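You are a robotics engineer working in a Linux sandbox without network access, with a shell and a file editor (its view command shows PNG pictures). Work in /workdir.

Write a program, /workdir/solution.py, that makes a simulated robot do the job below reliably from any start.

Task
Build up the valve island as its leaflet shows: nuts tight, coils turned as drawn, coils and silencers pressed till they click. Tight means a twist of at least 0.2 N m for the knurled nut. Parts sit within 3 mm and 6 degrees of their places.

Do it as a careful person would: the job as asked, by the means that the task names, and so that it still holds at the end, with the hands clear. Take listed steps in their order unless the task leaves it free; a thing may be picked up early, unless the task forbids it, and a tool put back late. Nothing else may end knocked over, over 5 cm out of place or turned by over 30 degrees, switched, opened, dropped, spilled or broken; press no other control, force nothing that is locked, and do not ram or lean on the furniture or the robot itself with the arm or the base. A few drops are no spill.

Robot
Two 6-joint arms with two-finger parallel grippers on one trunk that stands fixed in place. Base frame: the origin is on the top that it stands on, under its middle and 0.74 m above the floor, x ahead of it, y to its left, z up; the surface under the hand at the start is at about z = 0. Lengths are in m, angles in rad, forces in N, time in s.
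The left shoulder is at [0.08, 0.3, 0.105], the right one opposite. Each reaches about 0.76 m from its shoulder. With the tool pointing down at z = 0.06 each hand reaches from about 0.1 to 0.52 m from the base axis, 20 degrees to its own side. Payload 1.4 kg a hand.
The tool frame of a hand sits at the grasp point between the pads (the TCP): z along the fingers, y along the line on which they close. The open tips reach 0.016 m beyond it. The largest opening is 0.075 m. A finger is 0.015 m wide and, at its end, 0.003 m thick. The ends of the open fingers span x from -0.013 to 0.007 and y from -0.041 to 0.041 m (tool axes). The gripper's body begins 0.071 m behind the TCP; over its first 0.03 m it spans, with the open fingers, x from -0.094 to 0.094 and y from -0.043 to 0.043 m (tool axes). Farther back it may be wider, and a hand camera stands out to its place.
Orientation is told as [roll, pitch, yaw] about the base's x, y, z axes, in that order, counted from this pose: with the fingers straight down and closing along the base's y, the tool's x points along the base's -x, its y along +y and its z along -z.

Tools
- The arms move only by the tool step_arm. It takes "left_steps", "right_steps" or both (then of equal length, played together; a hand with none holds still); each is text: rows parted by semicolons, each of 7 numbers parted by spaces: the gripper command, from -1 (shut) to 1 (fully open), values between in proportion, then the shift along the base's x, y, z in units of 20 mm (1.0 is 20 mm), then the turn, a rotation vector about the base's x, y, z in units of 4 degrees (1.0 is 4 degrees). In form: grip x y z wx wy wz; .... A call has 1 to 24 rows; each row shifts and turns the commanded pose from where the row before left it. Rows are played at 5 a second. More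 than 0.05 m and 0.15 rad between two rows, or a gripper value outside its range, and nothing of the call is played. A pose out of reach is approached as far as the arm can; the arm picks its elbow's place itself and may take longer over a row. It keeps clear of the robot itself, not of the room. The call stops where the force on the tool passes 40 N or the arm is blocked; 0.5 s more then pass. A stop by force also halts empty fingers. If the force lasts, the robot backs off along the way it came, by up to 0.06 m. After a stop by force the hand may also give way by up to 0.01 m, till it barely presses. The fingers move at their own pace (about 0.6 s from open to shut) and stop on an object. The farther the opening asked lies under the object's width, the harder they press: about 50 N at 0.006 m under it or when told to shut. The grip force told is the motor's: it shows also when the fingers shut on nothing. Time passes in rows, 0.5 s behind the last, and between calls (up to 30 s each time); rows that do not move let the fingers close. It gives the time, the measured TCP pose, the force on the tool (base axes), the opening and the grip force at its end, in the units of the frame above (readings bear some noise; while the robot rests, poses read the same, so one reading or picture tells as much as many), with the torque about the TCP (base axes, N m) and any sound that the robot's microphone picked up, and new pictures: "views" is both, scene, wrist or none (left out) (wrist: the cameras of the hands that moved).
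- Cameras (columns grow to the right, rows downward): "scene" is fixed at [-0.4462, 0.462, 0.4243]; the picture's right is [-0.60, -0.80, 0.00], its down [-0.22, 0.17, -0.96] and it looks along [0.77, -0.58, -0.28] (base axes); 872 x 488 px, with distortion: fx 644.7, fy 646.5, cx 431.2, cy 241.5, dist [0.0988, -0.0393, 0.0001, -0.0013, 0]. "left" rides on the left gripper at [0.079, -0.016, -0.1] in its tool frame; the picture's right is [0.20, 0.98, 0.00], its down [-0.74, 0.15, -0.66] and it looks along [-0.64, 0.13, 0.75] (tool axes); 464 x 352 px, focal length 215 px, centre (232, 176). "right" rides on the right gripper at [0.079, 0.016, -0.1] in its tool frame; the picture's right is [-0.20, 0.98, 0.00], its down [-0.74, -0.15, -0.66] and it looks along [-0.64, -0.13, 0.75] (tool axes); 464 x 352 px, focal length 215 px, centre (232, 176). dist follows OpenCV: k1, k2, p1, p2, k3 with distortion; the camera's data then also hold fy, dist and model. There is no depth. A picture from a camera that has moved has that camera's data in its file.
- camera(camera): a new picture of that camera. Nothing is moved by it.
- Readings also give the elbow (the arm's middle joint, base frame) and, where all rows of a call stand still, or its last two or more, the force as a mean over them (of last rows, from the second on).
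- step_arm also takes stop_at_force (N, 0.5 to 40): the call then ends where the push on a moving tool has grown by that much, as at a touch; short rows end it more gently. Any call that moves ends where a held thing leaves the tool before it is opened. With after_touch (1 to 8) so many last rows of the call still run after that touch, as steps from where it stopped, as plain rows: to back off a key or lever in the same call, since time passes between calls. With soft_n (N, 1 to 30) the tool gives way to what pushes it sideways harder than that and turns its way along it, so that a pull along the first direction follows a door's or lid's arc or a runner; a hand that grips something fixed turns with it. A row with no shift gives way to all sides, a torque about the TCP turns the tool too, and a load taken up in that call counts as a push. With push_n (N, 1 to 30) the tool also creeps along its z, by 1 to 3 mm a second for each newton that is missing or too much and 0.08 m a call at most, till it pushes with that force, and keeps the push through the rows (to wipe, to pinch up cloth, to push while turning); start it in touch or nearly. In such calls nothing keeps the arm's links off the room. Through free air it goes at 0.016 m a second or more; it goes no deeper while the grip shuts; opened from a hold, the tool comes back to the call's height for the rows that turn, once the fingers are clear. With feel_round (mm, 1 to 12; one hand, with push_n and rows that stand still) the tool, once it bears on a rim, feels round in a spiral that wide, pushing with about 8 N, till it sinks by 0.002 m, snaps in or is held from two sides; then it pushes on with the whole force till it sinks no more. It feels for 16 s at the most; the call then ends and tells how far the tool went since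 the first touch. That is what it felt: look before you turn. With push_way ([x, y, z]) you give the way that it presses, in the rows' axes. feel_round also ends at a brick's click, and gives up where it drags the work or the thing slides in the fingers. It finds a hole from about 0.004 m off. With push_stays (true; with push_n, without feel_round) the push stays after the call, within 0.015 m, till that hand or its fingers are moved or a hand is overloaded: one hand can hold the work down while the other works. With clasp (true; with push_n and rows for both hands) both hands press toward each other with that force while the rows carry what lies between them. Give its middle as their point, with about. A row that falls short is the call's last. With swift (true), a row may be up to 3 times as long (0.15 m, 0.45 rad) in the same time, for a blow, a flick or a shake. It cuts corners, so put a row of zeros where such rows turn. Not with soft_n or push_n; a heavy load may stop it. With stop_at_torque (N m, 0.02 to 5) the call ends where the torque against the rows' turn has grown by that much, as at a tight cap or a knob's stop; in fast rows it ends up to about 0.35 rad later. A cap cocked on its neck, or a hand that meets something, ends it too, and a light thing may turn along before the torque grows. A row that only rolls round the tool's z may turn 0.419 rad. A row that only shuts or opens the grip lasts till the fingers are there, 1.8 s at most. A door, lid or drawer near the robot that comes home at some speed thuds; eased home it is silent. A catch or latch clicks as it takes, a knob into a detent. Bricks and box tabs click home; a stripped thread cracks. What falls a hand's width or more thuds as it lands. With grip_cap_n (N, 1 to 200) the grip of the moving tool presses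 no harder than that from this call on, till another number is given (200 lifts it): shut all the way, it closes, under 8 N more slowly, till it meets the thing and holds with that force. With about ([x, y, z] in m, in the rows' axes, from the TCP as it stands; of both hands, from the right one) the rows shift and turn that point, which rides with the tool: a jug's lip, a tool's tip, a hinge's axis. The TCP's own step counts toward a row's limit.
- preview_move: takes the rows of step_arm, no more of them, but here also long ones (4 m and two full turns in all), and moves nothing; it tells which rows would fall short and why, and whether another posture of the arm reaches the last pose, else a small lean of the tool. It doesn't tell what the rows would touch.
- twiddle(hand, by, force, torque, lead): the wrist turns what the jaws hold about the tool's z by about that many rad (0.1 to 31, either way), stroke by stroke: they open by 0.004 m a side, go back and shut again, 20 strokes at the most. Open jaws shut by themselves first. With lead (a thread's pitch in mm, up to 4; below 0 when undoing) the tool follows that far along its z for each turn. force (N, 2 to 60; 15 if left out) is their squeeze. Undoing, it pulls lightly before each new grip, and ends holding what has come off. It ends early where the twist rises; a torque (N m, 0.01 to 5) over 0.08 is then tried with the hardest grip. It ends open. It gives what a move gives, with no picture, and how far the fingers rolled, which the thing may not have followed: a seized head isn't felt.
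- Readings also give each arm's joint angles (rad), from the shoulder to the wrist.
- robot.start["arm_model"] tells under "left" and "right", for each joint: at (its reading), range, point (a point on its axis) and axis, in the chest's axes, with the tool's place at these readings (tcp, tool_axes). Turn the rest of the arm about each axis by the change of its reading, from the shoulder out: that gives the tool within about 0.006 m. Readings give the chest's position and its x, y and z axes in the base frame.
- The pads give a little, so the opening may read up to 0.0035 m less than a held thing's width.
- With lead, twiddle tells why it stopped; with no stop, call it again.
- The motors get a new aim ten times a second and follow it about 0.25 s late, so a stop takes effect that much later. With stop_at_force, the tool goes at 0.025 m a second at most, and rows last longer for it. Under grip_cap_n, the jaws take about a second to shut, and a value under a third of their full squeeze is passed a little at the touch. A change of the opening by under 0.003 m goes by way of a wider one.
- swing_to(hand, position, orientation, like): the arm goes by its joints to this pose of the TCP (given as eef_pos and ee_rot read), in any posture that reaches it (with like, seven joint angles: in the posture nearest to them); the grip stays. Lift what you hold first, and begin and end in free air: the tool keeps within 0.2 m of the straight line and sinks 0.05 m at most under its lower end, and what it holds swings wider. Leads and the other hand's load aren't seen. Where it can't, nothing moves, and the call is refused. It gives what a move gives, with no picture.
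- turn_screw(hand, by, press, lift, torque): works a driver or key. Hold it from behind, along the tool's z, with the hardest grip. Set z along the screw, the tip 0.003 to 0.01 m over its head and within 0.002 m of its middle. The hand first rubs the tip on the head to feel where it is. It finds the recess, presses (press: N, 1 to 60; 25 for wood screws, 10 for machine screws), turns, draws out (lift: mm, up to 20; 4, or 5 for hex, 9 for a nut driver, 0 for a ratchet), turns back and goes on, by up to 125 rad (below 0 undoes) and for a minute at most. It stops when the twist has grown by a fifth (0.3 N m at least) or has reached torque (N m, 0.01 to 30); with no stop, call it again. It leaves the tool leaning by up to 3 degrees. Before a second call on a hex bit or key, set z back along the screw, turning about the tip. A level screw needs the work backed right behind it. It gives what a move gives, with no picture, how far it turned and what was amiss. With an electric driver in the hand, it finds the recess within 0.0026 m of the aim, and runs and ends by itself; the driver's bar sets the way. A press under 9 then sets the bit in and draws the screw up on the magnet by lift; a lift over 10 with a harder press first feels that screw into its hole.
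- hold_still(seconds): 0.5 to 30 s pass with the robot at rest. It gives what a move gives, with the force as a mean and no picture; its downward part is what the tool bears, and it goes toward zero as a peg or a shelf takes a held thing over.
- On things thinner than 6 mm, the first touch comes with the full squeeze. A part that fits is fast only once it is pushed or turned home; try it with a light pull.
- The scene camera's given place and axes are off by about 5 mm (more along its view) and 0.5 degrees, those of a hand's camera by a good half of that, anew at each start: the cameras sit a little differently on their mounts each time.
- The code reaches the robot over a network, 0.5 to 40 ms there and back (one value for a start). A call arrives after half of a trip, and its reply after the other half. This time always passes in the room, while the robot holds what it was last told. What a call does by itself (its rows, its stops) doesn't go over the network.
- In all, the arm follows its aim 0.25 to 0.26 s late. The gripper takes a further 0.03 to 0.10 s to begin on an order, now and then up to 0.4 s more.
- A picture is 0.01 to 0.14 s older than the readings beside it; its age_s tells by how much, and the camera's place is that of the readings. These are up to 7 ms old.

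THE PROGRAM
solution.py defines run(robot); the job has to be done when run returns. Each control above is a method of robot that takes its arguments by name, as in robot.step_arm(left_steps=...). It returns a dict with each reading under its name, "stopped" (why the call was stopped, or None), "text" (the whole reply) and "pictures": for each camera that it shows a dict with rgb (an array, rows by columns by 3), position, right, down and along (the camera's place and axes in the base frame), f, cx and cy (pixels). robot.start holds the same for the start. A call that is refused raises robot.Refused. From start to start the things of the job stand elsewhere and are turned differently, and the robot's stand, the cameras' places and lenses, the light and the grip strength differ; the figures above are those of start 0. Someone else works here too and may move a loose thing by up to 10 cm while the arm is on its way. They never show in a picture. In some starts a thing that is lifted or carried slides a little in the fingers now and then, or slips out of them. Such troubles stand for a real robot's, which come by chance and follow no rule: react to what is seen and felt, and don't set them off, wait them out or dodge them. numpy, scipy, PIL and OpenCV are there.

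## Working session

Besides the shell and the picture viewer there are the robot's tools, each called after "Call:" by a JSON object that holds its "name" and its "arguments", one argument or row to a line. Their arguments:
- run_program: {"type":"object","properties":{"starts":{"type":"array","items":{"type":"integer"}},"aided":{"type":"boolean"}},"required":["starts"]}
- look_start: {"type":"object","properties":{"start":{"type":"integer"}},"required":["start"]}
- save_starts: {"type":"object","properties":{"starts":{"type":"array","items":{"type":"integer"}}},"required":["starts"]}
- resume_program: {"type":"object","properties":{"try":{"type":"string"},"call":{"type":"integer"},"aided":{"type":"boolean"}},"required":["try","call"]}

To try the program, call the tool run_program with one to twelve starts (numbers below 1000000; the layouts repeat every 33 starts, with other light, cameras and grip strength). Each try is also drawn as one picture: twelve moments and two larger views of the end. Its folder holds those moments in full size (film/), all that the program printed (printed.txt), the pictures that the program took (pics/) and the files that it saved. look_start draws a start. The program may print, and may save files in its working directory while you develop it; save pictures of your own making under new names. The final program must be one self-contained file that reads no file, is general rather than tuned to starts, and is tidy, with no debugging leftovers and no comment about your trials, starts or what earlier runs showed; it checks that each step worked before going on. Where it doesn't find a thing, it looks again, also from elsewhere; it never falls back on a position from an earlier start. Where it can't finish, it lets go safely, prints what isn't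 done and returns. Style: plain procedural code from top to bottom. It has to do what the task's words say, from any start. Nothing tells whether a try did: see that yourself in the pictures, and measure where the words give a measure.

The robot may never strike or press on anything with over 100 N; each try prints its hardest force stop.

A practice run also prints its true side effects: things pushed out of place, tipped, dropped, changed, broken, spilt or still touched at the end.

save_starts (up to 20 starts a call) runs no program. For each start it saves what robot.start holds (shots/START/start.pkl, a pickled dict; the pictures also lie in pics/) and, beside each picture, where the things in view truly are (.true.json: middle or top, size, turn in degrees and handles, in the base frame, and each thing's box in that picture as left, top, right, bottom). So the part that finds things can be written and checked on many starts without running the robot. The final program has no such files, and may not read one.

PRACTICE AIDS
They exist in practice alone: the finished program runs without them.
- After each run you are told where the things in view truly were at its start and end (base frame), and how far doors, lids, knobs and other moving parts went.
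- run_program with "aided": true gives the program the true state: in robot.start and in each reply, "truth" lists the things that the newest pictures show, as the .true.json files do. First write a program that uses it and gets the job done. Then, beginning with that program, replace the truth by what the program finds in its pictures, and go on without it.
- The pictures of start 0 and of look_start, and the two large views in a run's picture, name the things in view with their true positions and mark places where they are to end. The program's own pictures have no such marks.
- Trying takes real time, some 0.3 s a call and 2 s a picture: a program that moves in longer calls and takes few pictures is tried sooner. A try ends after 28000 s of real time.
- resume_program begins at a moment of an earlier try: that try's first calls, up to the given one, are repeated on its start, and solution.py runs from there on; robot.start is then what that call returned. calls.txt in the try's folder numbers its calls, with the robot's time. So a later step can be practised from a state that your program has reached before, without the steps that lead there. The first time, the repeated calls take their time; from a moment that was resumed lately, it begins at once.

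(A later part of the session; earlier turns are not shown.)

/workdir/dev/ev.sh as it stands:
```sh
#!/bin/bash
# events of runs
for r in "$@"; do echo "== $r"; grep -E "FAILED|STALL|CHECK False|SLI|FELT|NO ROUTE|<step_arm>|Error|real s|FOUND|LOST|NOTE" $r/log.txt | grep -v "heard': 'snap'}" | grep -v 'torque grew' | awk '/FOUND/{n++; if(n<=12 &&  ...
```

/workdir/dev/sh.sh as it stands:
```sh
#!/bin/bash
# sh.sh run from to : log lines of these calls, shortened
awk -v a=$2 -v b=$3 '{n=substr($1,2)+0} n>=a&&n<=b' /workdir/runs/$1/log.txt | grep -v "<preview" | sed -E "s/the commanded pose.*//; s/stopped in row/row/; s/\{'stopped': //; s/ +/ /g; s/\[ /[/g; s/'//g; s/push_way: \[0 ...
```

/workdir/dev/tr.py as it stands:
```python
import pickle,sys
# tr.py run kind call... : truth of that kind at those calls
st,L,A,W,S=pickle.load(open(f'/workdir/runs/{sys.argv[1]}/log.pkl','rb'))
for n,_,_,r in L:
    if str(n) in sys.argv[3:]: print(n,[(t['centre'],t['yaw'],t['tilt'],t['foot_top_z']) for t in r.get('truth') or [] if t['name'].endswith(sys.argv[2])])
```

Call:
{"name": "run_program", "arguments": {
  "starts": [33,10,11,12,13,14],
  "aided": true
}}

```text
start 33: the program ran to its end; ended at 1979 s after 1196 calls; force stops 0; side effects: none; picture: runs/028_start33/film.png
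truly, at the start (base frame, m): blue valve middle [0.151, 0.209, 0.026], turned -176.0 degrees; yellow valve middle [0.127, 0.015, 0.026], turned -170.0 degrees; red valve middle [0.148, -0.151, 0.026], turned 141.0 degrees; knurled nut middle [0.05, -0.14, 0.008], turned -123.0 degrees; solenoid coil middle [0.168, -0.523, 0.013], turned 94.0 degrees; knurled nut middle [0.398, -0.192, 0.008], turned -149.0 degrees; solenoid coil middle [0.405, -0.108, 0.013], turned 16.0 degrees; knurled nut middle [0.229, -0.416, 0.008], turned -19.0 degrees; solenoid coil middle [0.413, -0.322, 0.013], turned -164.0 degrees; silencer middle [0.411, 0.075, 0.022], turned -7.0 degrees; silencer middle [0.353, -0.072, 0.022], turned 30.0 degrees; silencer stand middle [0.365, 0.105, 0.009], turned -90.0 degrees; leaflet middle [0.599, -0.16, 0.133], turned -81.0 degrees; notebook middle [0.64, 0.35, 0.007], turned -82.0 degrees
truly, at the end (base frame, m): blue valve middle [0.29, -0.07, 0.058], turned -90.0 degrees; yellow valve middle [0.29, -0.12, 0.058], turned -89.0 degrees; red valve middle [0.29, -0.17, 0.058], turned -90.0 degrees; knurled nut middle [0.276, -0.17, 0.068], turned -42.0 degrees; solenoid coil middle [0.326, -0.119, 0.073], turned -89.0 degrees; knurled nut middle [0.276, -0.12, 0.068], turned -124.0 degrees; solenoid coil middle [0.326, -0.17, 0.073], turned -90.0 degrees; knurled nut middle [0.276, -0.07, 0.068], turned 146.0 degrees; solenoid coil middle [0.326, -0.07, 0.073], turned -90.0 degrees; silencer middle [0.29, -0.026, 0.043], turned 43.0 degrees; silencer middle [0.29, -0.214, 0.043], turned -167.0 degrees; silencer stand middle [0.36, 0.105, 0.009], turned -96.0 degrees; leaflet middle [0.599, -0.16, 0.133], turned -81.0 degrees
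The valve island is built.

start 10: the program ran to its end; ended at 1582 s after 839 calls; force stops 1, the hardest at 40 N; side effects: none; picture: runs/028_start10/film.png
truly, at the start (base frame, m): blue valve middle [0.238, 0.099, 0.026], turned 111.0 degrees; yellow valve middle [0.319, 0.24, 0.026], turned 159.0 degrees; red valve middle [0.419, -0.032, 0.026], turned 151.0 degrees; knurled nut middle [0.174, -0.161, 0.008], turned 78.0 degrees; solenoid coil middle [0.406, -0.242, 0.013], turned 79.0 degrees; knurled nut middle [0.41, -0.333, 0.008], turned -59.0 degrees; solenoid coil middle [0.103, -0.467, 0.013], turned 165.0 degrees; knurled nut middle [0.158, -0.238, 0.008], turned 111.0 degrees; solenoid coil middle [0.201, -0.435, 0.013], turned 145.0 degrees; silencer middle [0.411, -0.126, 0.022], turned 172.0 degrees; silencer middle [0.191, 0.027, 0.022], turned 98.0 degrees; silencer stand middle [0.365, 0.105, 0.009], turned -90.0 degrees; notebook middle [0.64, 0.35, 0.007], turned -82.0 degrees; leaflet middle [0.616, -0.134, 0.133], turned -99.0 degrees
truly, at the end (base frame, m): blue valve middle [0.29, -0.07, 0.058], turned -90.0 degrees; yellow valve middle [0.29, -0.12, 0.058], turned -90.0 degrees; red valve middle [0.29, -0.17, 0.058], turned -90.0 degrees; knurled nut middle [0.276, -0.07, 0.068], turned 135.0 degrees; solenoid coil middle [0.326, -0.12, 0.073], turned -90.0 degrees; knurled nut middle [0.276, -0.12, 0.068], turned -140.0 degrees; solenoid coil middle [0.326, -0.07, 0.073], turned -90.0 degrees; knurled nut middle [0.276, -0.17, 0.068], turned 68.0 degrees; solenoid coil middle [0.326, -0.17, 0.073], turned -90.0 degrees; silencer middle [0.29, -0.214, 0.043], turned 59.0 degrees; silencer middle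 [0.29, -0.026, 0.043], turned -92.0 degrees; silencer stand middle [0.365, 0.105, 0.009], turned -90.0 degrees; leaflet middle [0.616, -0.134, 0.133], turned -99.0 degrees; notebook middle [0.64, 0.35, 0.007], turned -82.0 degrees
The valve island is built.

start 11: the program ran to its end; ended at 1499 s after 840 calls; force stops 0; side effects: none; picture: runs/028_start11/film.png
truly, at the start (base frame, m): blue valve middle [0.417, -0.053, 0.026], turned -142.0 degrees; yellow valve middle [0.266, 0.22, 0.026], turned -60.0 degrees; red valve middle [0.117, -0.031, 0.026], turned 48.0 degrees; knurled nut middle [0.396, -0.196, 0.008], turned 85.0 degrees; solenoid coil middle [0.299, -0.222, 0.013], turned 112.0 degrees; knurled nut middle [0.188, -0.398, 0.008], turned -76.0 degrees; solenoid coil middle [0.183, -0.177, 0.013], turned -84.0 degrees; knurled nut middle [0.427, -0.287, 0.008], turned -21.0 degrees; solenoid coil middle [0.47, -0.184, 0.013], turned -78.0 degrees; silencer middle [0.415, 0.125, 0.022], turned -7.0 degrees; silencer middle [0.303, 0.323, 0.022], turned -1.0 degrees; silencer stand middle [0.365, 0.205, 0.009], turned -90.0 degrees; leaflet middle [0.586, 0.094, 0.133], turned -87.0 degrees; notebook middle [0.64, 0.45, 0.007], turned -82.0 degrees
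truly, at the end (base frame, m): blue valve middle [0.29, 0.03, 0.058], turned -90.0 degrees; yellow valve middle [0.29, -0.019, 0.058], turned -88.0 degrees; red valve middle [0.29, -0.071, 0.058], turned -91.0 degrees; knurled nut middle [0.276, -0.07, 0.068], turned 10.0 degrees; solenoid coil middle [0.326, -0.071, 0.073], turned -89.0 degrees; knurled nut middle [0.276, 0.03, 0.068], turned 133.0 degrees; solenoid coil middle [0.326, 0.03, 0.073], turned -90.0 degrees; knurled nut middle [0.276, -0.02, 0.068], turned 20.0 degrees; solenoid coil middle [0.326, -0.018, 0.073], turned -90.0 degrees; silencer middle [0.29, -0.114, 0.043], turned 103.0 degrees; leaflet middle [0.586, 0.094, 0.133], turned -87.0 degrees
The valve island is built.

start 12: the program ran to its end; ended at 11632 s after 4109 calls; force stops 0; side effects: none; picture: runs/028_start12/film.png
truly, at the start (base frame, m): blue valve middle [0.119, 0.585, 0.026], turned -168.0 degrees; yellow valve middle [0.312, 0.642, 0.026], turned 9.0 degrees; red valve middle [0.196, 0.487, 0.026], turned -153.0 degrees; knurled nut middle [0.199, 0.081, 0.008], turned 176.0 degrees; solenoid coil middle [0.311, 0.006, 0.013], turned 158.0 degrees; knurled nut middle [0.203, -0.079, 0.008], turned -29.0 degrees; solenoid coil middle [0.392, 0.12, 0.013], turned -111.0 degrees; knurled nut middle [0.412, 0.302, 0.008], turned 131.0 degrees; solenoid coil middle [0.392, -0.06, 0.013], turned -129.0 degrees; silencer middle [0.293, 0.498, 0.022], turned 121.0 degrees; silencer middle [0.191, 0.369, 0.022], turned -113.0 degrees; leaflet middle [0.603, 0.186, 0.133], turned -79.0 degrees; silencer stand middle [0.365, 0.505, 0.009], turned -90.0 degrees
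truly, at the end (base frame, m): blue valve middle [0.29, 0.331, 0.058], turned -89.0 degrees; yellow valve middle [0.29, 0.28, 0.058], turned -90.0 degrees; red valve middle [0.29, 0.229, 0.058], turned -93.0 degrees; knurled nut middle [0.276, 0.231, 0.068], turned 93.0 degrees; solenoid coil middle [0.311, 0.006, 0.013], turned 158.0 degrees; knurled nut middle [0.276, 0.28, 0.068], turned -95.0 degrees; solenoid coil middle [0.392, 0.12, 0.013], turned -111.0 degrees; knurled nut middle [0.276, 0.33, 0.068], turned -153.0 degrees; solenoid coil middle [0.392, -0.06, 0.013], turned -129.0 degrees; silencer middle [0.293, 0.498, 0.022], turned 121.0 degrees; silencer middle [0.191, 0.369, 0.022], turned -113.0 degrees; silencer stand middle [0.365, 0.505, 0.009], turned -90.0 degrees; leaflet middle [0.603, 0.186, 0.133], turned -79.0 degrees
Not done: nut of the red valve, coil of the blue valve, coil of the yellow valve, coil of the red valve, left silencer, right silencer

start 13: the program ran to its end; ended at 1479 s after 855 calls; force stops 0; side effects: none; picture: runs/028_start13/film.png
truly, at the start (base frame, m): blue valve middle [0.501, 0.189, 0.026], turned 66.0 degrees; yellow valve middle [0.237, 0.223, 0.026], turned -83.0 degrees; red valve middle [0.232, 0.092, 0.026], turned 136.0 degrees; knurled nut middle [0.196, -0.182, 0.008], turned 101.0 degrees; solenoid coil middle [0.396, -0.142, 0.013], turned -73.0 degrees; solenoid coil middle [0.3, -0.56, 0.013], turned 2.0 degrees; knurled nut middle [0.137, -0.09, 0.008], turned -180.0 degrees; solenoid coil middle [0.332, -0.415, 0.013], turned 177.0 degrees; silencer middle [0.133, -0.166, 0.022], turned -162.0 degrees; silencer middle [0.446, -0.031, 0.022], turned 48.0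 degrees; leaflet middle [0.594, -0.187, 0.133], turned -91.0 degrees; silencer stand middle [0.365, 0.105, 0.009], turned -90.0 degrees; notebook middle [0.64, 0.35, 0.007], turned -82.0 degrees
truly, at the end (base frame, m): blue valve middle [0.29, -0.07, 0.058], turned -90.0 degrees; yellow valve middle [0.29, -0.12, 0.058], turned -90.0 degrees; red valve middle [0.29, -0.17, 0.058], turned -90.0 degrees; knurled nut middle [0.276, -0.17, 0.068], turned -99.0 degrees; solenoid coil middle [0.326, -0.12, 0.073], turned -90.0 degrees; knurled nut middle [0.276, -0.07, 0.068], turned -140.0 degrees; solenoid coil middle [0.326, -0.17, 0.073], turned -90.0 degrees; knurled nut middle [0.276, -0.12, 0.068], turned 111.0 degrees; solenoid coil middle [0.326, -0.07, 0.073], turned -90.0 degrees; silencer middle [0.29, -0.214, 0.043], turned 111.0 degrees; silencer stand middle [0.365, 0.105, 0.009], turned -90.0 degrees; leaflet middle [0.594, -0.187, 0.133], turned -91.0 degrees; notebook middle [0.64, 0.35, 0.007], turned -82.0 degrees
The valve island is built.

start 14: the program ran to its end; ended at 1308 s after 650 calls; force stops 0; side effects: none; picture: runs/028_start14/film.png
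truly, at the start (base frame, m): blue valve middle [0.148, 0.034, 0.026], turned 122.0 degrees; yellow valve middle [0.459, 0.345, 0.026], turned -161.0 degrees; red valve middle [0.209, 0.343, 0.026], turned 138.0 degrees; knurled nut middle [0.377, -0.301, 0.008], turned 127.0 degrees; solenoid coil middle [0.484, -0.264, 0.013], turned -15.0 degrees; knurled nut middle [0.35, -0.14, 0.008], turned 42.0 degrees; solenoid coil middle [0.29, -0.196, 0.013], turned -137.0 degrees; knurled nut middle [0.289, -0.328, 0.008], turned -13.0 degrees; solenoid coil middle [0.12, -0.114, 0.013], turned 128.0 degrees; silencer middle [0.175, 0.119, 0.022], turned 93.0 degrees; silencer middle [0.294, 0.226, 0.022], turned 104.0 degrees; silencer stand middle [0.365, 0.255, 0.009], turned -90.0 degrees; leaflet middle [0.558, 0.013, 0.133], turned -82.0 degrees; notebook middle [0.64, 0.5, 0.007], turned -82.0 degrees
truly, at the end (base frame, m): blue valve middle [0.29, 0.08, 0.058], turned -90.0 degrees; yellow valve middle [0.29, 0.03, 0.058], turned -90.0 degrees; red valve middle [0.29, -0.02, 0.058], turned -90.0 degrees; knurled nut middle [0.276, 0.03, 0.068], turned 173.0 degrees; solenoid coil middle [0.326, -0.02, 0.073], turned -90.0 degrees; knurled nut middle [0.276, -0.02, 0.068], turned 52.0 degrees; solenoid coil middle [0.326, 0.03, 0.073], turned -90.0 degrees; knurled nut middle [0.276, 0.08, 0.068], turned 49.0 degrees; solenoid coil middle [0.326, 0.081, 0.073], turned -90.0 degrees; silencer middle [0.29, -0.064, 0.043], turned -117.0 degrees; silencer middle [0.29, 0.124, 0.043], turned -115.0 degrees; silencer stand middle [0.365, 0.255, 0.009], turned -90.0 degrees; leaflet middle [0.558, 0.013, 0.133], turned -82.0 degrees
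The valve island is built.
```

```bash
cd /workdir; N=22 dev/ev.sh runs/028_start* | grep -v "PUT FAILED\|SLID\|INJECTED" | cut -c1-110
```

```text
== runs/028_start10
[351] FOUND by hunt nut [ 288.42 -146.82   64.23] tilt 3.448 0.7859
[542]   SLIPPED [325.46 -86.74 136.78]
[547] FOUND grey coil [430.09 -48.02  12.47] tilt 179.9 5.684 0.8878
[581]   PICK FAILED
[585] FOUND grey coil [ 353.42 -323.6    12.12] tilt 0.08008 3.973 0.9023
[668]   PICK FAILED
[674] FOUND grey coil [275.5  185.46  22.57] tilt 90 6.623 0.8897
[758]   PICK FAILED
[762] FOUND yellow silencer [ 468.47 -111.88    8.69] tilt 94.91 1.339 0.7612
[772]   PICK FAILED
[796]   SLIPPED [ 285.68 -422.65   87.91]
[806] FOUND yellow silencer [ 304.17 -438.66    8.56] tilt 94.84 1.781 0.7867
[829]    <step_arm> {'stopped': 'stopped in row 1 (right hand): the force on the tool passed its limit at 40 N
[837] NOTE inspected 2 False []
[839] real s 1263 cpu 157.4
== runs/028_start11
[677]    <step_arm> {'stopped': "stopped in row 6 (right hand): the force on the tool changed by as much as wa
[678]   STALL [-0.6 -1.  23.1  0.5 -0.3 -0.1] [ 0.06 -0.02 -0.11]
[756]   STALL [ 0.1 -0.  -1.5 -0.4 -1.7  0. ] [-7.34 -1.66 13.  ]
[770]    <step_arm> {'stopped': "stopped in row 6 (left hand): the force on the tool changed by as much as was
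[771]   STALL [ 1.7  0.4  8.6 -0.  -1.7 -0.1] [-1.17 -0.25  2.3 ]
[785]    <step_arm> {'stopped': "stopped in row 7 (left hand): the force on the tool changed by as much as was
[786]    <step_arm> {'the left tool went since the first touch': [-0.0008, 0.0003, 0.0]}
[786]   FELT [ 0.5  2.9  6.2 -1.2  0.  -0.6] 
[787]    <step_arm> {'stopped': "stopped in row 4 (left hand): the force on the tool changed by as much as was
[788]   STALL [ 1.1 -0.5  7.2 -2.7 -1.1 -0.8] [-1.95 -0.42  3.69]
[839] NOTE inspected 2 False []
[840] real s 1201 cpu 162.3
== runs/028_start12
[1304]   CHECK False
[1329] FOUND by hunt nut [277.89 230.93  63.84] tilt 3.184 0.7222
[1582]   CHECK False
[1608] FOUND by hunt nut [277.67 230.89  63.61] tilt 3.318 0.7486
[1862]   CHECK False
[1888] FOUND by hunt nut [277.34 230.94  64.06] tilt 2.306 0.7329
[2143]   CHECK False
[2169] FOUND by hunt nut [277.49 231.08  64.14] tilt 2.648 0.7528
[2429]   CHECK False
[2455] FOUND by hunt nut [277.39 230.73  64.19] tilt 1.477 0.7249
[2706]   CHECK False
[2731] FOUND by hunt nut [277.52 230.85  64.11] tilt 2.814 0.7416
[2985]   CHECK False
[3010] FOUND by hunt nut [277.55 230.55  64.15] tilt 1.844 0.7346
[3264]   CHECK False
[3288] FOUND by hunt nut [277.55 230.9   63.97] tilt 2.895 0.77
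[3546]   CHECK False
[3570] FOUND by hunt nut [277.65 230.83  64.04] tilt 1.576 0.7745
[3824]   CHECK False
[3850] FOUND by hunt nut [277.41 231.07  64.1 ] tilt 1.966 0.7661
[4108]   CHECK False
[4109] real s 8686 cpu 943.7
== runs/028_start13
[485]   SLIPPED [ 258.14 -170.89  110.99]
[490] FOUND grey nut [ 201.55 -174.58    7.55] tilt 0.01299 4.213 0.84
[735]   SLIPPED [ 289.49 -213.49  107.47]
[760] FOUND by hunt silencer [ 322.22 -211.17   40.57] tilt 94.21 0.6356
[777]   SLIPPED [ 282.23 -287.63  107.79]
[788] FOUND yellow silencer [ 206.13 -226.23    9.1 ] tilt 94.87 1.082 0.8596
[800]   PICK FAILED
[854] NOTE inspected 1 False []
[855] real s 1121 cpu 143.7
== runs/028_start14
[649] NOTE inspected 1 False []
[650] real s 927.9 cpu 61.09
== runs/028_start33
[490] FOUND grey nut [ 190.79 -176.66   12.98] tilt 89.95 0.923 0.7889
[528]    <step_arm> {'heard': 'thud'}
[528]   SLIPPED [ 248.35 -342.56   86.46]
[651] FOUND grey nut [ 182.21 -544.15   13.12] tilt 90.03 1.035 0.7627
[740]    <step_arm> {'stopped': "stopped in row 3 (right hand): the force on the tool changed by as much as wa
[742]   PICK FAILED
[848]   NOTE width 0 0.0116
[851]   PICK FAILED
[876] FOUND by hunt nut [ 168.64 -506.23    8.58] tilt 2.597 0.5962
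[1079]   SLIPPED [292.35 -30.96 101.48]
[1084] FOUND yellow silencer [354.93  54.06   9.16] tilt 94.86 1.162 0.7024
[1107]   STALL [-0.7 -0.2 -0.5 -0.8 -1.   0.1] [-7.07 -1.39 12.96]
[1195] NOTE inspected 2 False []
[1196] real s 1538 cpu 234.6
```

```bash
cd /workdir; python3 dev/tr.py 028_start12 nut 1329 | cut -c1-250; W=140 dev/sh.sh 028_start11 744 800 | grep -v "island\|held" | grep -v "play.*{stop_at_force: 18}"; echo; W=140 dev/sh.sh 028_start10 826 833 | grep -v "island"
```

```text
1329 [([0.277, 0.23, 0.068], 123.0, 180, [0.06, 0.076]), ([0.276, 0.28, 0.068], -95.0, 0, [0.06, 0.076]), ([0.276, 0.33, 0.068], -153.0, 0, [0.06, 0.076])]
[745] error [-0.7 0.1 19.6 -0.4 1. -0. ] lag [-0. -0.3 -0.3 -0. 0.1 -0. ]
[747] error [0.7 0.6 14. -0. 0.7 0. ] lag [0. -0.3 -0.1 0.1 0.1 0.1]
[749] error [-0.5 0.3 11.9 -0.6 1.6 -0. ] lag [0.1 -0.5 0.3 0.1 0.1 0.2]
[751] SLID
[751] error [-0.1 0.1 10.1 1.3 3.5 0. ] lag [0.1 -0.1 0.6 0.2 -0.1 0.1]
[753] error [-1.6 -0. 12.8 -0.2 1.3 -0. ] lag [0. -0.1 0.3 0.2 -0.1 0.1]
[754] play left 7 {stop_at_force: 12} lag [-1. 0.2 0.8 -0.4 0.7 -0.2] F [0.5 -0.4 0.7] T [-0.04 0.07 -0.01] w 0.0146 60.2
[754] lowered 0.6414 
[755] play left 6 {push_n: 18, } lag [-1.9 0.5 -3.4 -0.6 0.6 -0.2] F [0.7 1.4 17.3] T [0.08 0.1 -0.01] w 0.0146 59.6
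[755] pushed -3.654 [0.7 1.4 17.3]
[756] STALL [0.1 -0. -1.5 -0.4 -1.7 0. ] [-7.34 -1.66 13. ]
[757] NOTE INJECTED silencer seat 0 0.014
[758] play left 1 {} lag [0.2 -0.3 -8. 0.7 -0.6 -0. ] F [-0.4 0.7 -1. ] T [0.01 -0.04 0. ] w 0.014 59.5
[759] SLID
[761] SLID
[761] error [-6. -1.7 19.3 -1.3 11.1 -0. ] lag [-0.8 0.4 0.7 -0. 0.2 -0.1]
[763] error [-1.5 -0.1 11.6 -0.6 2.3 -0. ] lag [-0.8 0.3 1.5 -0.1 0.2 -0.1]
[765] SLID
[765] error [-1.4 0.1 11.7 -1.2 4. 0. ] lag [-0.5 0.1 1.7 -0. 0.2 -0.2]
[767] error [-1.9 -0.1 13.2 0.4 2. 0. ] lag [-0.7 0.4 1.8 0.1 0.2 -0.1]
[769] error [0.3 0.6 11.4 -1.5 -0.5 -0. ] lag [-0.4 -0.3 2.1 0. 0.2 -0. ]
[770] <step_arm> "row 6 (left hand): the force on the tool changed by as much as was asked; 
[770] play left 6 {stop_at_force: 12} lag [3.1 1.3 5.9 -0.7 -0.6 0.1] F [-3.2 2.5 -0.5] T [-0.04 0.02 0.08] w 0.014 60.2
[770] lowered 8.109 
[771] STALL [1.7 0.4 8.6 -0. -1.7 -0.1] [-1.17 -0.25 2.3 ]
[772] play left 1 {} lag [0.5 0. -0.3 0.4 0.2 0. ] F [-2.6 0.9 1.4] T [0.02 -0.03 0.02] w 0.014 59.9
[773] play left 1 {} lag [-0.2 -0.7 -1.7 0.3 0.1 0.1] F [-0.6 1.8 -0.3] T [-0.03 0. 0.02] w 0.014 60
[776] SLID
[776] error [5.2 1.2 14.8 1.8 -4.3 0. ] lag [0.8 0.2 0.4 -0.1 0. -0.1]
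[778] error [-2.4 1. 15. -0.2 1.8 0. ] lag [0.9 -0.4 0.4 -0.1 0.1 -0.1]
[780] error [2.6 0.7 14.2 0.4 -1.1 0. ] lag [0.8 -0.5 -0.3 -0. -0.1 -0.1]
[782] error [-1.6 0.7 13.2 0.8 0.4 0. ] lag [0.8 -0.4 -0. -0.1 -0. -0.2]
[784] error [-0.8 0.1 11.3 -0.5 0.7 -0. ] lag [1.2 -0.6 0.1 -0.1 -0.1 -0.1]
[785] <step_arm> "row 7 (left hand): the force on the tool changed by as much as was asked; 
[785] play left 7 {stop_at_force: 12} lag [-0.1 1.4 6.8 -0.2 0.4 -0.1] F [-0.2 1.6 1.5] T [-0.01 0.02 0. ] w 0.014 60
[785] lowered 6.504 
[786] <step_arm> {the left tool went since the first touch: [-0.0008, 0.0003, 0.0]}
[786] play left 4 {push_n: 12, , feel_round: 3} lag [0.5 1.5 -0.6 -1.1 -0.4 -0.5] F [1.8 -1.5 8.3] T [0.07 -0.03 0.06] w 0.014 60.1
[786] FELT [0.5 2.9 6.2 -1.2 0. -0.6] 
[787] <step_arm> "row 4 (left hand): the force on the tool changed by as much as was asked; 
[787] play left 4 {stop_at_force: 12} lag [0.7 -0.4 6.3 -0.5 0.2 0.6] F [-0.9 0.6 2.7] T [0.01 -0.02 -0.01] w 0.014 59.8
[788] STALL [1.1 -0.5 7.2 -2.7 -1.1 -0.8] [-1.95 -0.42 3.69]
[789] play left 1 {} lag [0.1 -0. -0. 0. 0. 0. ] F [-1.8 0.9 3.3] T [-0.02 -0.02 0.01] w 0.014 60.2
[790] play left 1 {} lag [-0.2 -0. -0.5 0.1 -0.1 -0. ] F [-2.8 2.3 -1.6] T [-0.05 -0.02 0. ] w 0.014 60.1
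[793] error [0.4 0.2 18.5 -0.3 0.2 0. ] lag [-0.2 -0.4 0.4 -0. 0.1 -0.1]
[795] error [-2.5 -0.2 14.1 -0.5 3.9 0. ] lag [-0.5 -0.6 0.2 0.1 0. -0. ]
[797] SLID
[797] error [5.1 2.1 10.8 1.1 -2.8 0. ] lag [-0.3 -0.7 0.5 0. -0.2 0.1]
[799] error [-1.5 -0.2 11.7 0.5 1. 0. ] lag [-0.3 -0.7 0.9 -0.1 0.1 0. ]

[826] held [-0. -0.1 0. -0. -0. 0. ] 0.7551 37
[826] error [-0. -0.3 13.4 -0.1 -0.3 -0. ] lag [-0.9 -0. 0.6 -0.1 0.3 0.1]
[827] play right 7 {stop_at_force: 12} lag [0.9 -0.4 -1. -0.2 -0.5 0.1] F [-0.6 0.5 0.2] T [-0.04 0. 0.03] w 0.014 53.8
[827] lowered -0.07374 
[828] <step_arm> {heard: snap}
[828] play right 6 {push_n: 18, } lag [5.5 -1.2 -5.9 0.2 3.7 -1.3] F [-8.9 -6.3 21.1] T [-2.42 -0.05 -1.09] w 0.0143 53.9
[828] pushed -6.556 snap [-8.9 -6.3 21.1]
[829] <step_arm> row 1 (right hand): the force on the tool passed its limit at 40 N (the readings are from after the stop); 
[829] play right 1 {} lag [-4.6 -2.1 1. -0.6 1.3 -2.1] F [-1.8 -2.2 5.2] T [-0.46 0.1 -0.14] w 0.0214 0.1
[830] play right 3 {} lag [3.9 1.4 -1.4 0.3 -0.9 1.1] F [0.1 -0.6 -1.1] T [-0.03 0. 0.05] w 0.0285 0.1
[831] play right 2 {} lag [1.2 -0.3 -0.4 -0.3 -0.5 0.4] F [0. -0.7 -0.4] T [0.02 -0.06 -0.01] w 0.0285 0
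[832] OFF SEAT silencer [0.1 0. 0.2 -0.3 0.2 -0. ] 0.5556 40
[832] CHECK True
[833] play right 19 {} lag [0.3 0.1 -0.9 0.2 0.1 -0.2] F [-0.2 -0.2 -0.7] T [0.03 0.01 0.01] w 0.075 0.1
```

```bash
cd /workdir && wc -l src/*.py dev/devhooks.py dev/build.py dev/inject.py && cat dev/devhooks.py && cat dev/build.py && cat dev/inject.py
```

```text
   116 src/10_geometry.py
   119 src/20_shapes.py
   166 src/30_fit.py
   165 src/40_calib.py
   285 src/50_motion.py
   153 src/60_look.py
   146 src/65_find.py
   161 src/67_hunt.py
   211 src/70_plan.py
    79 src/75_odd.py
   394 src/80_handle.py
   157 src/90_run.py
    46 dev/devhooks.py
    11 dev/build.py
    33 dev/inject.py
  2242 total
import pickle as _pk, time as _time, traceback as _tb
np.set_printoptions(precision=2, suppress=True, linewidth=200)
_LOG = []
_TXT = []
_N = [0]
def log(*a):
    _TXT.append('[%d] ' % _N[0] + ' '.join(('%.4g' % x if isinstance(x, (float, np.floating)) else str(x)) for x in a))
def mm(d):
    return np.r_[np.array(d[:3]) * 1e3, np.degrees(d[3:])].round(1)
def show(name, view, *fits, k=2):
    im = cv2.resize(np.ascontiguousarray(view['rgb'][:, :, ::-1]), None, fx=k, fy=k, interpolation=cv2.INTER_CUBIC)
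    for f in fits:
        if f and 'uv' in f:
            for p, g in zip(f['uv'], f['met']):
                cv2.circle(im, tuple(((p + 0.5) * k - 0.5).round().astype(int)), 1, (0, 255, 0) if g else (255, 0, 255), -1)
    cv2.imwrite('v%04d_%s.jpg' % (_N[0], name), im)
class _Spy:
    def __init__(s, r):
        s._r = r; s.start = r.start; s.Refused = r.Refused; s.truth = r.start.get('truth')
    def __getattr__(s, n):
        def f(**kw):
            _N[0] += 1
            r = getattr(s._r, n)(**kw)
            s.truth = r.get('truth', s.truth)
            _LOG.append((_N[0], n, kw, {k: v for k, v in r.items() if k != 'pictures'}))
            extra = {k: v for k, v in r.items() if not (k.startswith(('left_', 'right_', 'chest', 'left joints', 'right joints', 'stopped in')) or k in ('text', 'clock', 'pictures', 'truth', 'taken', 'stops so far')) and v is not None}
            if extra and n != 'preview_move': log('   <' + n + '>', extra)
            return r
        return f
def _strip(x):
    if isinstance(x, dict): return {k: _strip(v) for k, v in x.items() if k not in ('robot', 'image', 'tone', 'light', 'table', 'mask', 'rgb', 'colours', 'fit')}
    if isinstance(x, list): return [_strip(v) for v in x]
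    return x
_SNAP = {}
def snap():
    _SNAP[_N[0]] = _pk.dumps((_strip(ARMS), _strip({k: v for k, v in WORLD.items() if k != 'views'})))
_run = run
def run(robot):
    t = _time.time()
    try:
        _run(_Spy(robot))
    except Exception:
        log(_tb.format_exc()); print(_tb.format_exc()[-700:])
    log('real s', _time.time() - t, 'cpu', _time.process_time())
    open('log.txt', 'w').write('\n'.join(_TXT) + '\n')
    _pk.dump((robot.start, _LOG, _strip(ARMS), _strip(WORLD), _SNAP), open('log.pkl', 'wb'))
import sys,glob,re
# usage: build.py [final] [extra files...]
final='final' in sys.argv[1:]
s=''.join(open(f).read() for f in sorted(glob.glob('/workdir/src/*.py'))+[a for a in sys.argv[1:] if a!='final'])
if final:
    s=''.join(l for l in s.splitlines(True) if not l.rstrip().endswith('# DEV'))
    s=re.sub(r',\n +}\n','}\n',s).rstrip()+'\n'
else:
    s+='\n'+open('/workdir/dev/devhooks.py').read()
    open('/workdir/dev/sol.py','w').write(s)
open('/workdir/solution.py','w').write(s)


# development only: lets a carried part go, to exercise the recovery
_DROP = {"left": 99, "chance": 1.0, "island": 1.0}
_play, _pick = play, pick
def pick(hand, part, grasp):
    part.pop("doom", None)
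    ok = _pick(hand, part, grasp)
    rng = _DROP.setdefault("rng", np.random.default_rng(int(abs(ARMS["left"]["offsets"][3]) * 1e9)))
    if ok and _DROP["left"] > 0 and rng.uniform() < _DROP["chance"] and part["kind"] in _DROP.get("kinds", part["kind"]):
        u = rng.uniform()
        part["doom"] = ("way", rng.uniform()) if rng.uniform() > _DROP["island"] else ("end", rng.integers(1, 5)) if u < 0.6 else ("seat", rng.integers(0, 2))
    return ok
def play(hand, aims, **options):
    arm = ARMS[hand]; part = arm["held"]
    if not part or not part.get("doom") or options:
        return _play(hand, aims, **options)
    mode, x = part["doom"]
    if mode == "seat" and (len(aims) > 4 or x > 0):
        part["doom"] = (mode, x - (len(aims) <= 4))
        return _play(hand, aims)
    k = int(x * len(aims)) if mode == "way" else max(0, len(aims) - x - 1) if mode == "end" else 0
    part["doom"] = None; _DROP["left"] -= 1
    if k > 12:
        _play(hand, aims[:k - 12]); aims = aims[k - 12:]; k = 12
    aims = (list(aims) + [aims[-1]] * 3)[:k + 3]
    steps, end = rows(hand, [arm["aim"]] + aims + [aims[-1]] * 4, 0.0)
    R = [r.split() for r in steps[hand + "_steps"].split(";")]
    for r in R[k:k + 3]: r[0] = "%.2f" % (2 * (arm["width"] + 0.009) / OPEN - 1)
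    note(WORLD["robot"].step_arm(**{hand + "_steps": "; ".join(" ".join(r) for r in R)}))
    arm["aim"] = end
    log('  NOTE INJECTED', part["kind"], mode, x, arm["width"])
    return False
```

```bash
cd /workdir && cat src/90_run.py && cat src/67_hunt.py
```

```text
# ---------------------------------------------------------------- the job

def leaflet_steps():
    """What goes where on the manifold, in the leaflet's order."""
    steps = [("valve", colour, (0, y, 0), colour + " valve") for colour, y in STATIONS.items()]
    steps += [("nut", "grey", (-14, y, 28), "nut of the %s valve" % colour) for colour, y in STATIONS.items()]
    steps += [("coil", "grey", (28, y, 28), "coil of the %s valve" % colour) for colour, y in STATIONS.items()]
    steps += [("silencer", "yellow", (0, 94 * side, -11), hand + " silencer") for hand, side in SIDE.items()]
    return [{"kind": kind, "colour": colour, "seat": shift(*np.array(at) / 1000), "name": name}
            for kind, colour, at, name in steps]


def open_steps():
    seats = [part["seat"] for part in WORLD["parts"] if part["state"] == "placed"]
    return [step for step in leaflet_steps() if not any(np.allclose(seat, step["seat"]) for seat in seats)]


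def way_to_seat(part, step):
    return norm((part["pose"] - WORLD["manifold"] @ step["seat"])[:3, 3])


def move_aside(part):
    """Sets a loose part down on free table."""
    for _ in range(4):
        move = (part["state"] == "loose" or search(part)) and plan(part, None, stopovers(part))
        if not move or carry_out(move):
            break


def make_way(steps):
    """Moves aside the parts that could no longer be picked up once the earlier ones are on the manifold."""
    real = WORLD["parts"]
    for part in [part for part in real if part["state"] == "loose" and part["kind"] in ("nut", "coil", "silencer")]:
        earlier = itertools.takewhile(lambda step: step["kind"] != part["kind"], steps)
        WORLD["parts"] = real + [dict(step, state="placed", pose=WORLD["manifold"] @ step["seat"]) for step in earlier]
        close = norm(place_of(part) - WORLD["manifold"][:3, 3]) < 0.15
        shut_in = close and (headroom(part) < 0.012 or not can_pick(part))
        WORLD["parts"] = real
        if shut_in:
            move_aside(part)


def put_back(hand, start):
    """Frees the hand of a part that can't be put where it should: where it came from, else on any free table."""
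    part = ARMS[hand]["held"]
    for pose in ([] if on_island(start) else [start]) + open_places(hand, dict(part, pose=start), part["grasp"])[:3]:
        if still_held(hand):
            set_down(hand, pose, pose)
    if still_held(hand):
        glide(hand, shift(z=-hand_pose(hand)[2, 3]) @ hand_pose(hand), 0.005, stop_at_force=14)
        let_go(hand, "lost")
        rise(hand, hand_pose(hand), 0.025, 0.065)


def carry_out(move, seat=None):
    """Picks the part up and sets it down or on its seat. What fails is noted, so that it is next tried otherwise."""
    hand, part, grasp = move["hand"], move["part"], move["grasp"]
    log('MOVE', part['kind'], hand, 'cost', move['cost'], 'last', move['last'], 'from', place_of(part) * 1e3, 'to', move['goal'][:3, 3] * 1e3, 'w', grasp['opening'], 'lean', np.degrees(np.arcsin(-(move['start'] @ grasp['pose'])[2, 0]))); snap()  # DEV
    part["pose"], popped = move["start"], WORLD["popped"]
    picked = pick(hand, part, grasp)
    if any(step["kind"] == part["kind"] and way_to_seat(part, step) < 0.006 for step in leaflet_steps()):
        WORLD["popped"] = popped
    if not picked:
        WORLD["failed"].append((hand, move["start"] @ grasp["pose"]))
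        log('  PICK FAILED')  # DEV
        return False
    if put_on(hand, move["goal"], seat) if move["last"] else set_down(hand, move["goal"], move["rest"]):
        return True
    log('  PUT FAILED')  # DEV
    if ARMS[hand]["held"]:
        WORLD["failed"].append((hand, move["goal"] @ grasp["pose"]))
        put_back(hand, move["start"])
    return False


def finish(part, hand=None):
    """Tightens a part that was just put on, if it is a nut, and checks by eye that it sits as drawn."""
    done = any(tighten(part) for _ in range(3)) if part["kind"] == "nut" else seen_seated(part, [look(hand)])
    log('  CHECK', done)  # DEV
    if not done:
        part["state"] = "lost"
    return done


def seen_seated(part, views):
    """Whether one of the views shows a placed part on its seat as drawn. If need be, two closer ones are added."""
    for k in range(len(views) + 2):
        if k >= len(views):
            earlier = [camera_pose(view) for view in views]
            views += filter(None, [look_at(nearer_hand(place_of(part)), place_of(part), 0.16, earlier)])
        if any(sits(off_seat(view, part)) for view in views[k:k + 1]):
            return True
    return False


def install(step):
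    """Brings a part of the step's sort onto its seat, first of all one that lies on the island. Tells whether it did."""
    for _ in range(16):
        parts = [part for part in WORLD["parts"] if alike(part, step) and part["state"] != "placed"]
        if not all(part["state"] == "loose" or search(part) or search(part) for part in parts):
            return False
        nearest = min(parts, key=lambda part: (not on_island(part["pose"]), way_to_seat(part, step)))
        if step["kind"] == "nut" and way_to_seat(nearest, step) < 0.01 and tilt_of(nearest["pose"]) < 0.15:
            nearest.update(state="placed", seat=step["seat"], pose=WORLD["manifold"] @ step["seat"])
            if finish(nearest):
                return True
            continue
        move = next_move([nearest] if on_island(nearest["pose"]) else parts, step["seat"])
        if move is None:
            log('NOTE no move', step['name'], [(p['state'], p['pose'] is not None and place_of(p) * 1e3) for p in parts])  # DEV
            return False
        if carry_out(move, step["seat"]) and move["last"] and finish(move["part"], move["hand"]):
            return True
    return False


def inspect():
    """Looks over the coils and silencers. Those that are out of place, or all if one was heard to pop, are put on anew."""
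    views, popped, WORLD["popped"] = [], WORLD["popped"], False
    for part in WORLD["parts"]:
        if part["kind"] in ("coil", "silencer"):
            part["state"] = "lost" if not seen_seated(part, views) else "loose" if popped else "placed"
    log('NOTE inspected', len(views), popped, [step['name'] for step in open_steps()])  # DEV


def build():
    survey()
    if WORLD["manifold"] is None:
        print("The manifold was not found.")
        return
    find_leaflet()
    map_table()
    for fallen in (False, True):
        take_stock(WORLD["views"], fallen)
    for hand in SIDE:
        choose_parking(hand)
    make_way(leaflet_steps())
    for _ in range(3):
        if not open_steps() or not all(install(step) for step in open_steps()):
            break
        inspect()
    for hand in SIDE:
        park(hand)


def run(robot):
    begin(robot)
    WORLD["parts"] = [{"kind": step["kind"], "colour": step["colour"], "state": "lost", "pose": None}
                      for step in leaflet_steps() + [{"kind": "stand", "colour": "grey"}]]
    try:
        build()
    except robot.Refused as refusal:
        print("The robot refused a call:", refusal)
        for hand in filter(still_held, SIDE):
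            put_back(hand, ARMS[hand]["held"]["pose"])
    steps = open_steps()
    print("Not done: " + ", ".join(step["name"] for step in steps) if steps else "The valve island is built.")
# ---------------------------------------------------------------- finding a part that lies anyhow on or against something

def known_scene(camera, colour):
    """For each pixel: how far off the known things are, and whether they may show this colour."""
    rays = np.dstack([(np.dstack(np.indices(SIZE)[::-1]) - CENTRE) / FOCAL, np.ones(SIZE)])
    depth, coloured = np.ones(SIZE, np.float32), np.zeros(SIZE, bool)
    for T, model in things():
        X = inv(camera) @ T
        own = next((part["colour"] for part in WORLD["parts"] if part["pose"] is T), "grey")
        own = colour if model is FITTINGS else own
        for P, E in zip(model["solids"], model["planes"]):
            at, E = np.nonzero(paint(np.zeros(SIZE, np.uint8), [P], X)), E @ inv(X)
            slope = rays[at] @ E[:, :3].T
            distance = (-E[:, 3] * (slope < 0) / np.minimum(slope, -1e-6)).max(1)
            coloured[at] = np.where(distance < depth[at], own == colour, coloured[at])
            depth[at] = np.minimum(depth[at], distance)
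            own = "grey" if model is SHAPES["valve"] else own
    return depth, coloured


def nearness(found, width):
    return np.exp(-(cv2.distanceTransform((~found).astype(np.uint8), cv2.DIST_L2, 5) / width) ** 2)


def clues(view, colour):
    """How much each pixel speaks for a strange part of this colour: at all, and for its edge in eight directions."""
    camera = camera_pose(view)
    depth, coloured = known_scene(camera, colour)
    edges, like = view["edges"] & (view["mask"] == 0), grown(view["colours"][colour], 2) > 0
    known = traced(island_shape(), inv(camera) @ WORLD["manifold"])
    for part in WORLD["parts"]:
        known |= traced(SHAPES[part["kind"]], inv(camera) @ part["pose"]) if part["state"] == "loose" else 0
    strange = edges & (grown(known, 1) == 0)
    anywhere = np.where(like, 0.8 * (grown(coloured, 3) == 0) - 0.3, -1.0) + nearness(strange, 2.5)
    slopes = cv2.Sobel(view["image"], -1, 1, 0) + 1j * cv2.Sobel(view["image"], -1, 0, 1)
    directions = np.angle(-(slopes ** 2).sum(2))
    alongs = [np.cos(directions - k * np.pi / 4) > 0.7 for k in range(8)]
    along = [0.4 * nearness(edges & on, 2) + 0.6 * nearness(strange & on, 2) - 0.25 - 0.3 * ~like for on in alongs]
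    return {"into": inv(camera), "depth": depth, "along": np.float32(along) * (view["mask"] == 0),
            "anywhere": cv2.GaussianBlur(np.float32(anywhere) * (view["mask"] == 0), (0, 0), 4)}


def likely_places(all_clues, centre, reach):
    """The places within this reach of a point for which the clues of all views speak, the likeliest first."""
    P = np.mgrid[-reach:reach:0.004, -reach:reach:0.004, 0.008:0.11:0.004].T + centre * (1, 1, 0)
    votes = np.where(np.abs(P[..., 2] - centre[2]) < reach, 0.0, -np.inf)
    for clue in all_clues:
        Q = apply(clue["into"], P)
        uv = pixels(Q)
        votes += sample(clue["anywhere"], uv) * (Q[..., 2] < sample(clue["depth"], uv) + 0.003) * in_picture(uv)
    while np.isfinite(votes.max()):
        place = P.reshape(-1, 3)[votes.argmax()]
        votes[norm(P - place) < 0.02] = -np.inf
        yield place


def likely_poses(kind, all_clues, place, count):
    """Slides the part's outline, turned every way, over the edges round a place. Gives the poses that match best."""
    turns = [rz(yaw) @ lying[:3, :3] for lying in RESTS[kind] for yaw in yaws(kind, lying)]
    turns += list(Rotation.random(150 if kind in ROUND else 800, WORLD["chance"]).as_matrix())
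    poses = [frame(R, place - R @ middle(kind)) for R in turns]
    steps = np.mgrid[-9:10, -9:10, -9:10].reshape(3, -1).T * 0.002
    steps = steps[norm(steps) < 0.019]
    match, points = np.zeros((len(poses), len(steps))), np.full(len(poses), 60)
    for clue in all_clues:
        Q = apply(clue["into"], place)
        if not in_picture(pixels(Q)):
            continue
        along = np.pad(clue["along"] * (clue["depth"] > Q[2] - 0.015), ((0, 0), (24, 24), (24, 24)))
        windows = np.lib.stride_tricks.sliding_window_view(along, (49, 49), (1, 2))
        du, dv = np.rint(pixels(apply(clue["into"], place + steps)) - pixels(Q) + 24).clip(0, 48).astype(int).T
        for k, X in enumerate(clue["into"] @ poses):
            P, D = outline(SHAPES[kind], inv(X)[:3, 3], 0.003)
            uv = pixels(apply(X, P))
            seen = in_picture(uv)
            way = np.rint(np.angle((pixels(apply(X, P + 0.001 * D)) - uv) @ (1, 1j)) * 8 / np.pi) % 8
            u, v, way = np.rint(np.c_[uv, way][seen]).astype(int).T
            match[k] += windows[way, v, u].sum(0)[dv, du]
            points[k] += len(P)
    return [shift(*steps[match[k].argmax()]) @ poses[k] for k in np.argsort(-match.max(1) / points)[:count]]


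def best_fit(part, views, centre, reach):
    """The pose of a part within this reach of a point that agrees best with all views, and how well it does."""
    kind, all_clues, boxes = part["kind"], [clues(view, part["colour"]) for view in views], boxes_round([part])
    pictures = [(view["image"], view["mask"], inv(camera_pose(view))) for view in views]
    about, balls = shift(*middle(kind)), part_balls(kind)[:, :3]

    def judge(pose):
        lever = twists(pose, pose @ about)
        for reaches in ((4, 3), (3, 2, 2)):
            found = fit_jointly(pictures, among_things(dict(part, pose=pose)), pose,
                                lever @ spread(4, 4, 4, 15, 15, 15) @ lever.T, reaches)
            pose = found["pose"]
        P, place = apply(pose, balls), apply(pose, middle(kind))
        borne = P[:, 2].min() < 0.01 or box_gaps(boxes, P - (0, 0, 0.01)).min() < 0
        sunk = P[:, 2].min() < -0.006 or box_gaps(boxes, place[None])[0] < -0.005 or taken(place, part["colour"])
        return pose, found["count"] / (found["points"] + 40) * (borne and not sunk)

    poses = [WORLD["manifold"] @ step["seat"] @ shift(z=z) for step in leaflet_steps() if step["kind"] == kind
             for z in (0.002, 0.007)]
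    places = (place for place in likely_places(all_clues, centre, reach) if not taken(place, part["colour"]))
    for place in itertools.islice(places, 14):
        poses += likely_poses(kind, all_clues, place, 12)
    fits = sorted(map(judge, poses), key=lambda found: -found[1])
    fits += [judge(pose @ about @ frame(R) @ inv(about)) for pose, _ in fits[:2]
             for R in Rotation.create_group("O").as_matrix()]
    return max(fits, key=lambda found: found[1])


def hunt(hand, part, views, centre):
    """Seeks a part that lies anyhow round a point, and makes sure of the best guess from close by."""
    for reach, distance, least in ((0.15, 0.22, 0.45), (0.015, 0.16, 0.55)):
        for _ in range(3):
            views += filter(None, [look_at(hand, centre, distance, [camera_pose(view) for view in views])])
        for view in views:
            if WORLD["leaflet"] is not None:
                paint(view["mask"], SHAPES["leaflet"]["solids"], inv(camera_pose(view)) @ WORLD["leaflet"])
            seen = fit_island(view, inv(WORLD["manifold"]) @ shift(*centre), view["mask"])
            view["correction"] = WORLD["manifold"] @ inv(camera_pose(view) @ seen) @ view["correction"]
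        pose, merit = best_fit(part, views, centre, reach) if views else (None, 0.0)
        log('  hunt', part['kind'], merit, pose is not None and (apply(pose, middle(part['kind'])) * 1e3, np.degrees(tilt_of(pose))), len(views))  # DEV
        if merit < least:
            return
        centre = apply(pose, middle(part["kind"]))
    part.update(state="loose", pose=pose)
    log('FOUND by hunt', part['kind'], centre * 1e3, 'tilt', np.degrees(tilt_of(pose)), merit)  # DEV


def search(part):
    """Looks for a lost part: round its last place, over the whole table, on the island. Tells whether it was found."""
    if part["pose"] is not None:
        last, views = place_of(part) * (1, 1, 0), []
        hand = nearer_hand(last)
        for aside in ((0, 0, 0), (0, 0, 0), (0.08, 0, 0), (0, 0.08, 0), (-0.08, 0, 0), (0, -0.08, 0)):
            views += filter(None, [look_at(hand, last + aside, 0.24, [camera_pose(view) for view in views])])
            if len(views) > 1:
                take_stock(views, True)
            if part["state"] == "loose":
                return True
        hunt(hand, part, views, last + (0, 0, 0.04))
    if part["state"] == "lost":
        for view in WORLD["views"]:
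            view["fresh"] = False
        map_table()
        for hand in SIDE:
            park(OTHER[hand])
            sweep(hand)
        take_stock([view for view in WORLD["views"] if view["fresh"]], True)
    if part["state"] == "lost":
        hunt(nearer_hand(WORLD["manifold"][:3, 3]), part, [], WORLD["manifold"][:3, 3])
    return part["state"] == "loose"


def nearer_hand(place):
    """Gives the hand that is nearer to a place, and parks the other."""
    hand = min(SIDE, key=lambda hand: norm(BASES[hand] - place))
    park(OTHER[hand])
    return hand
```

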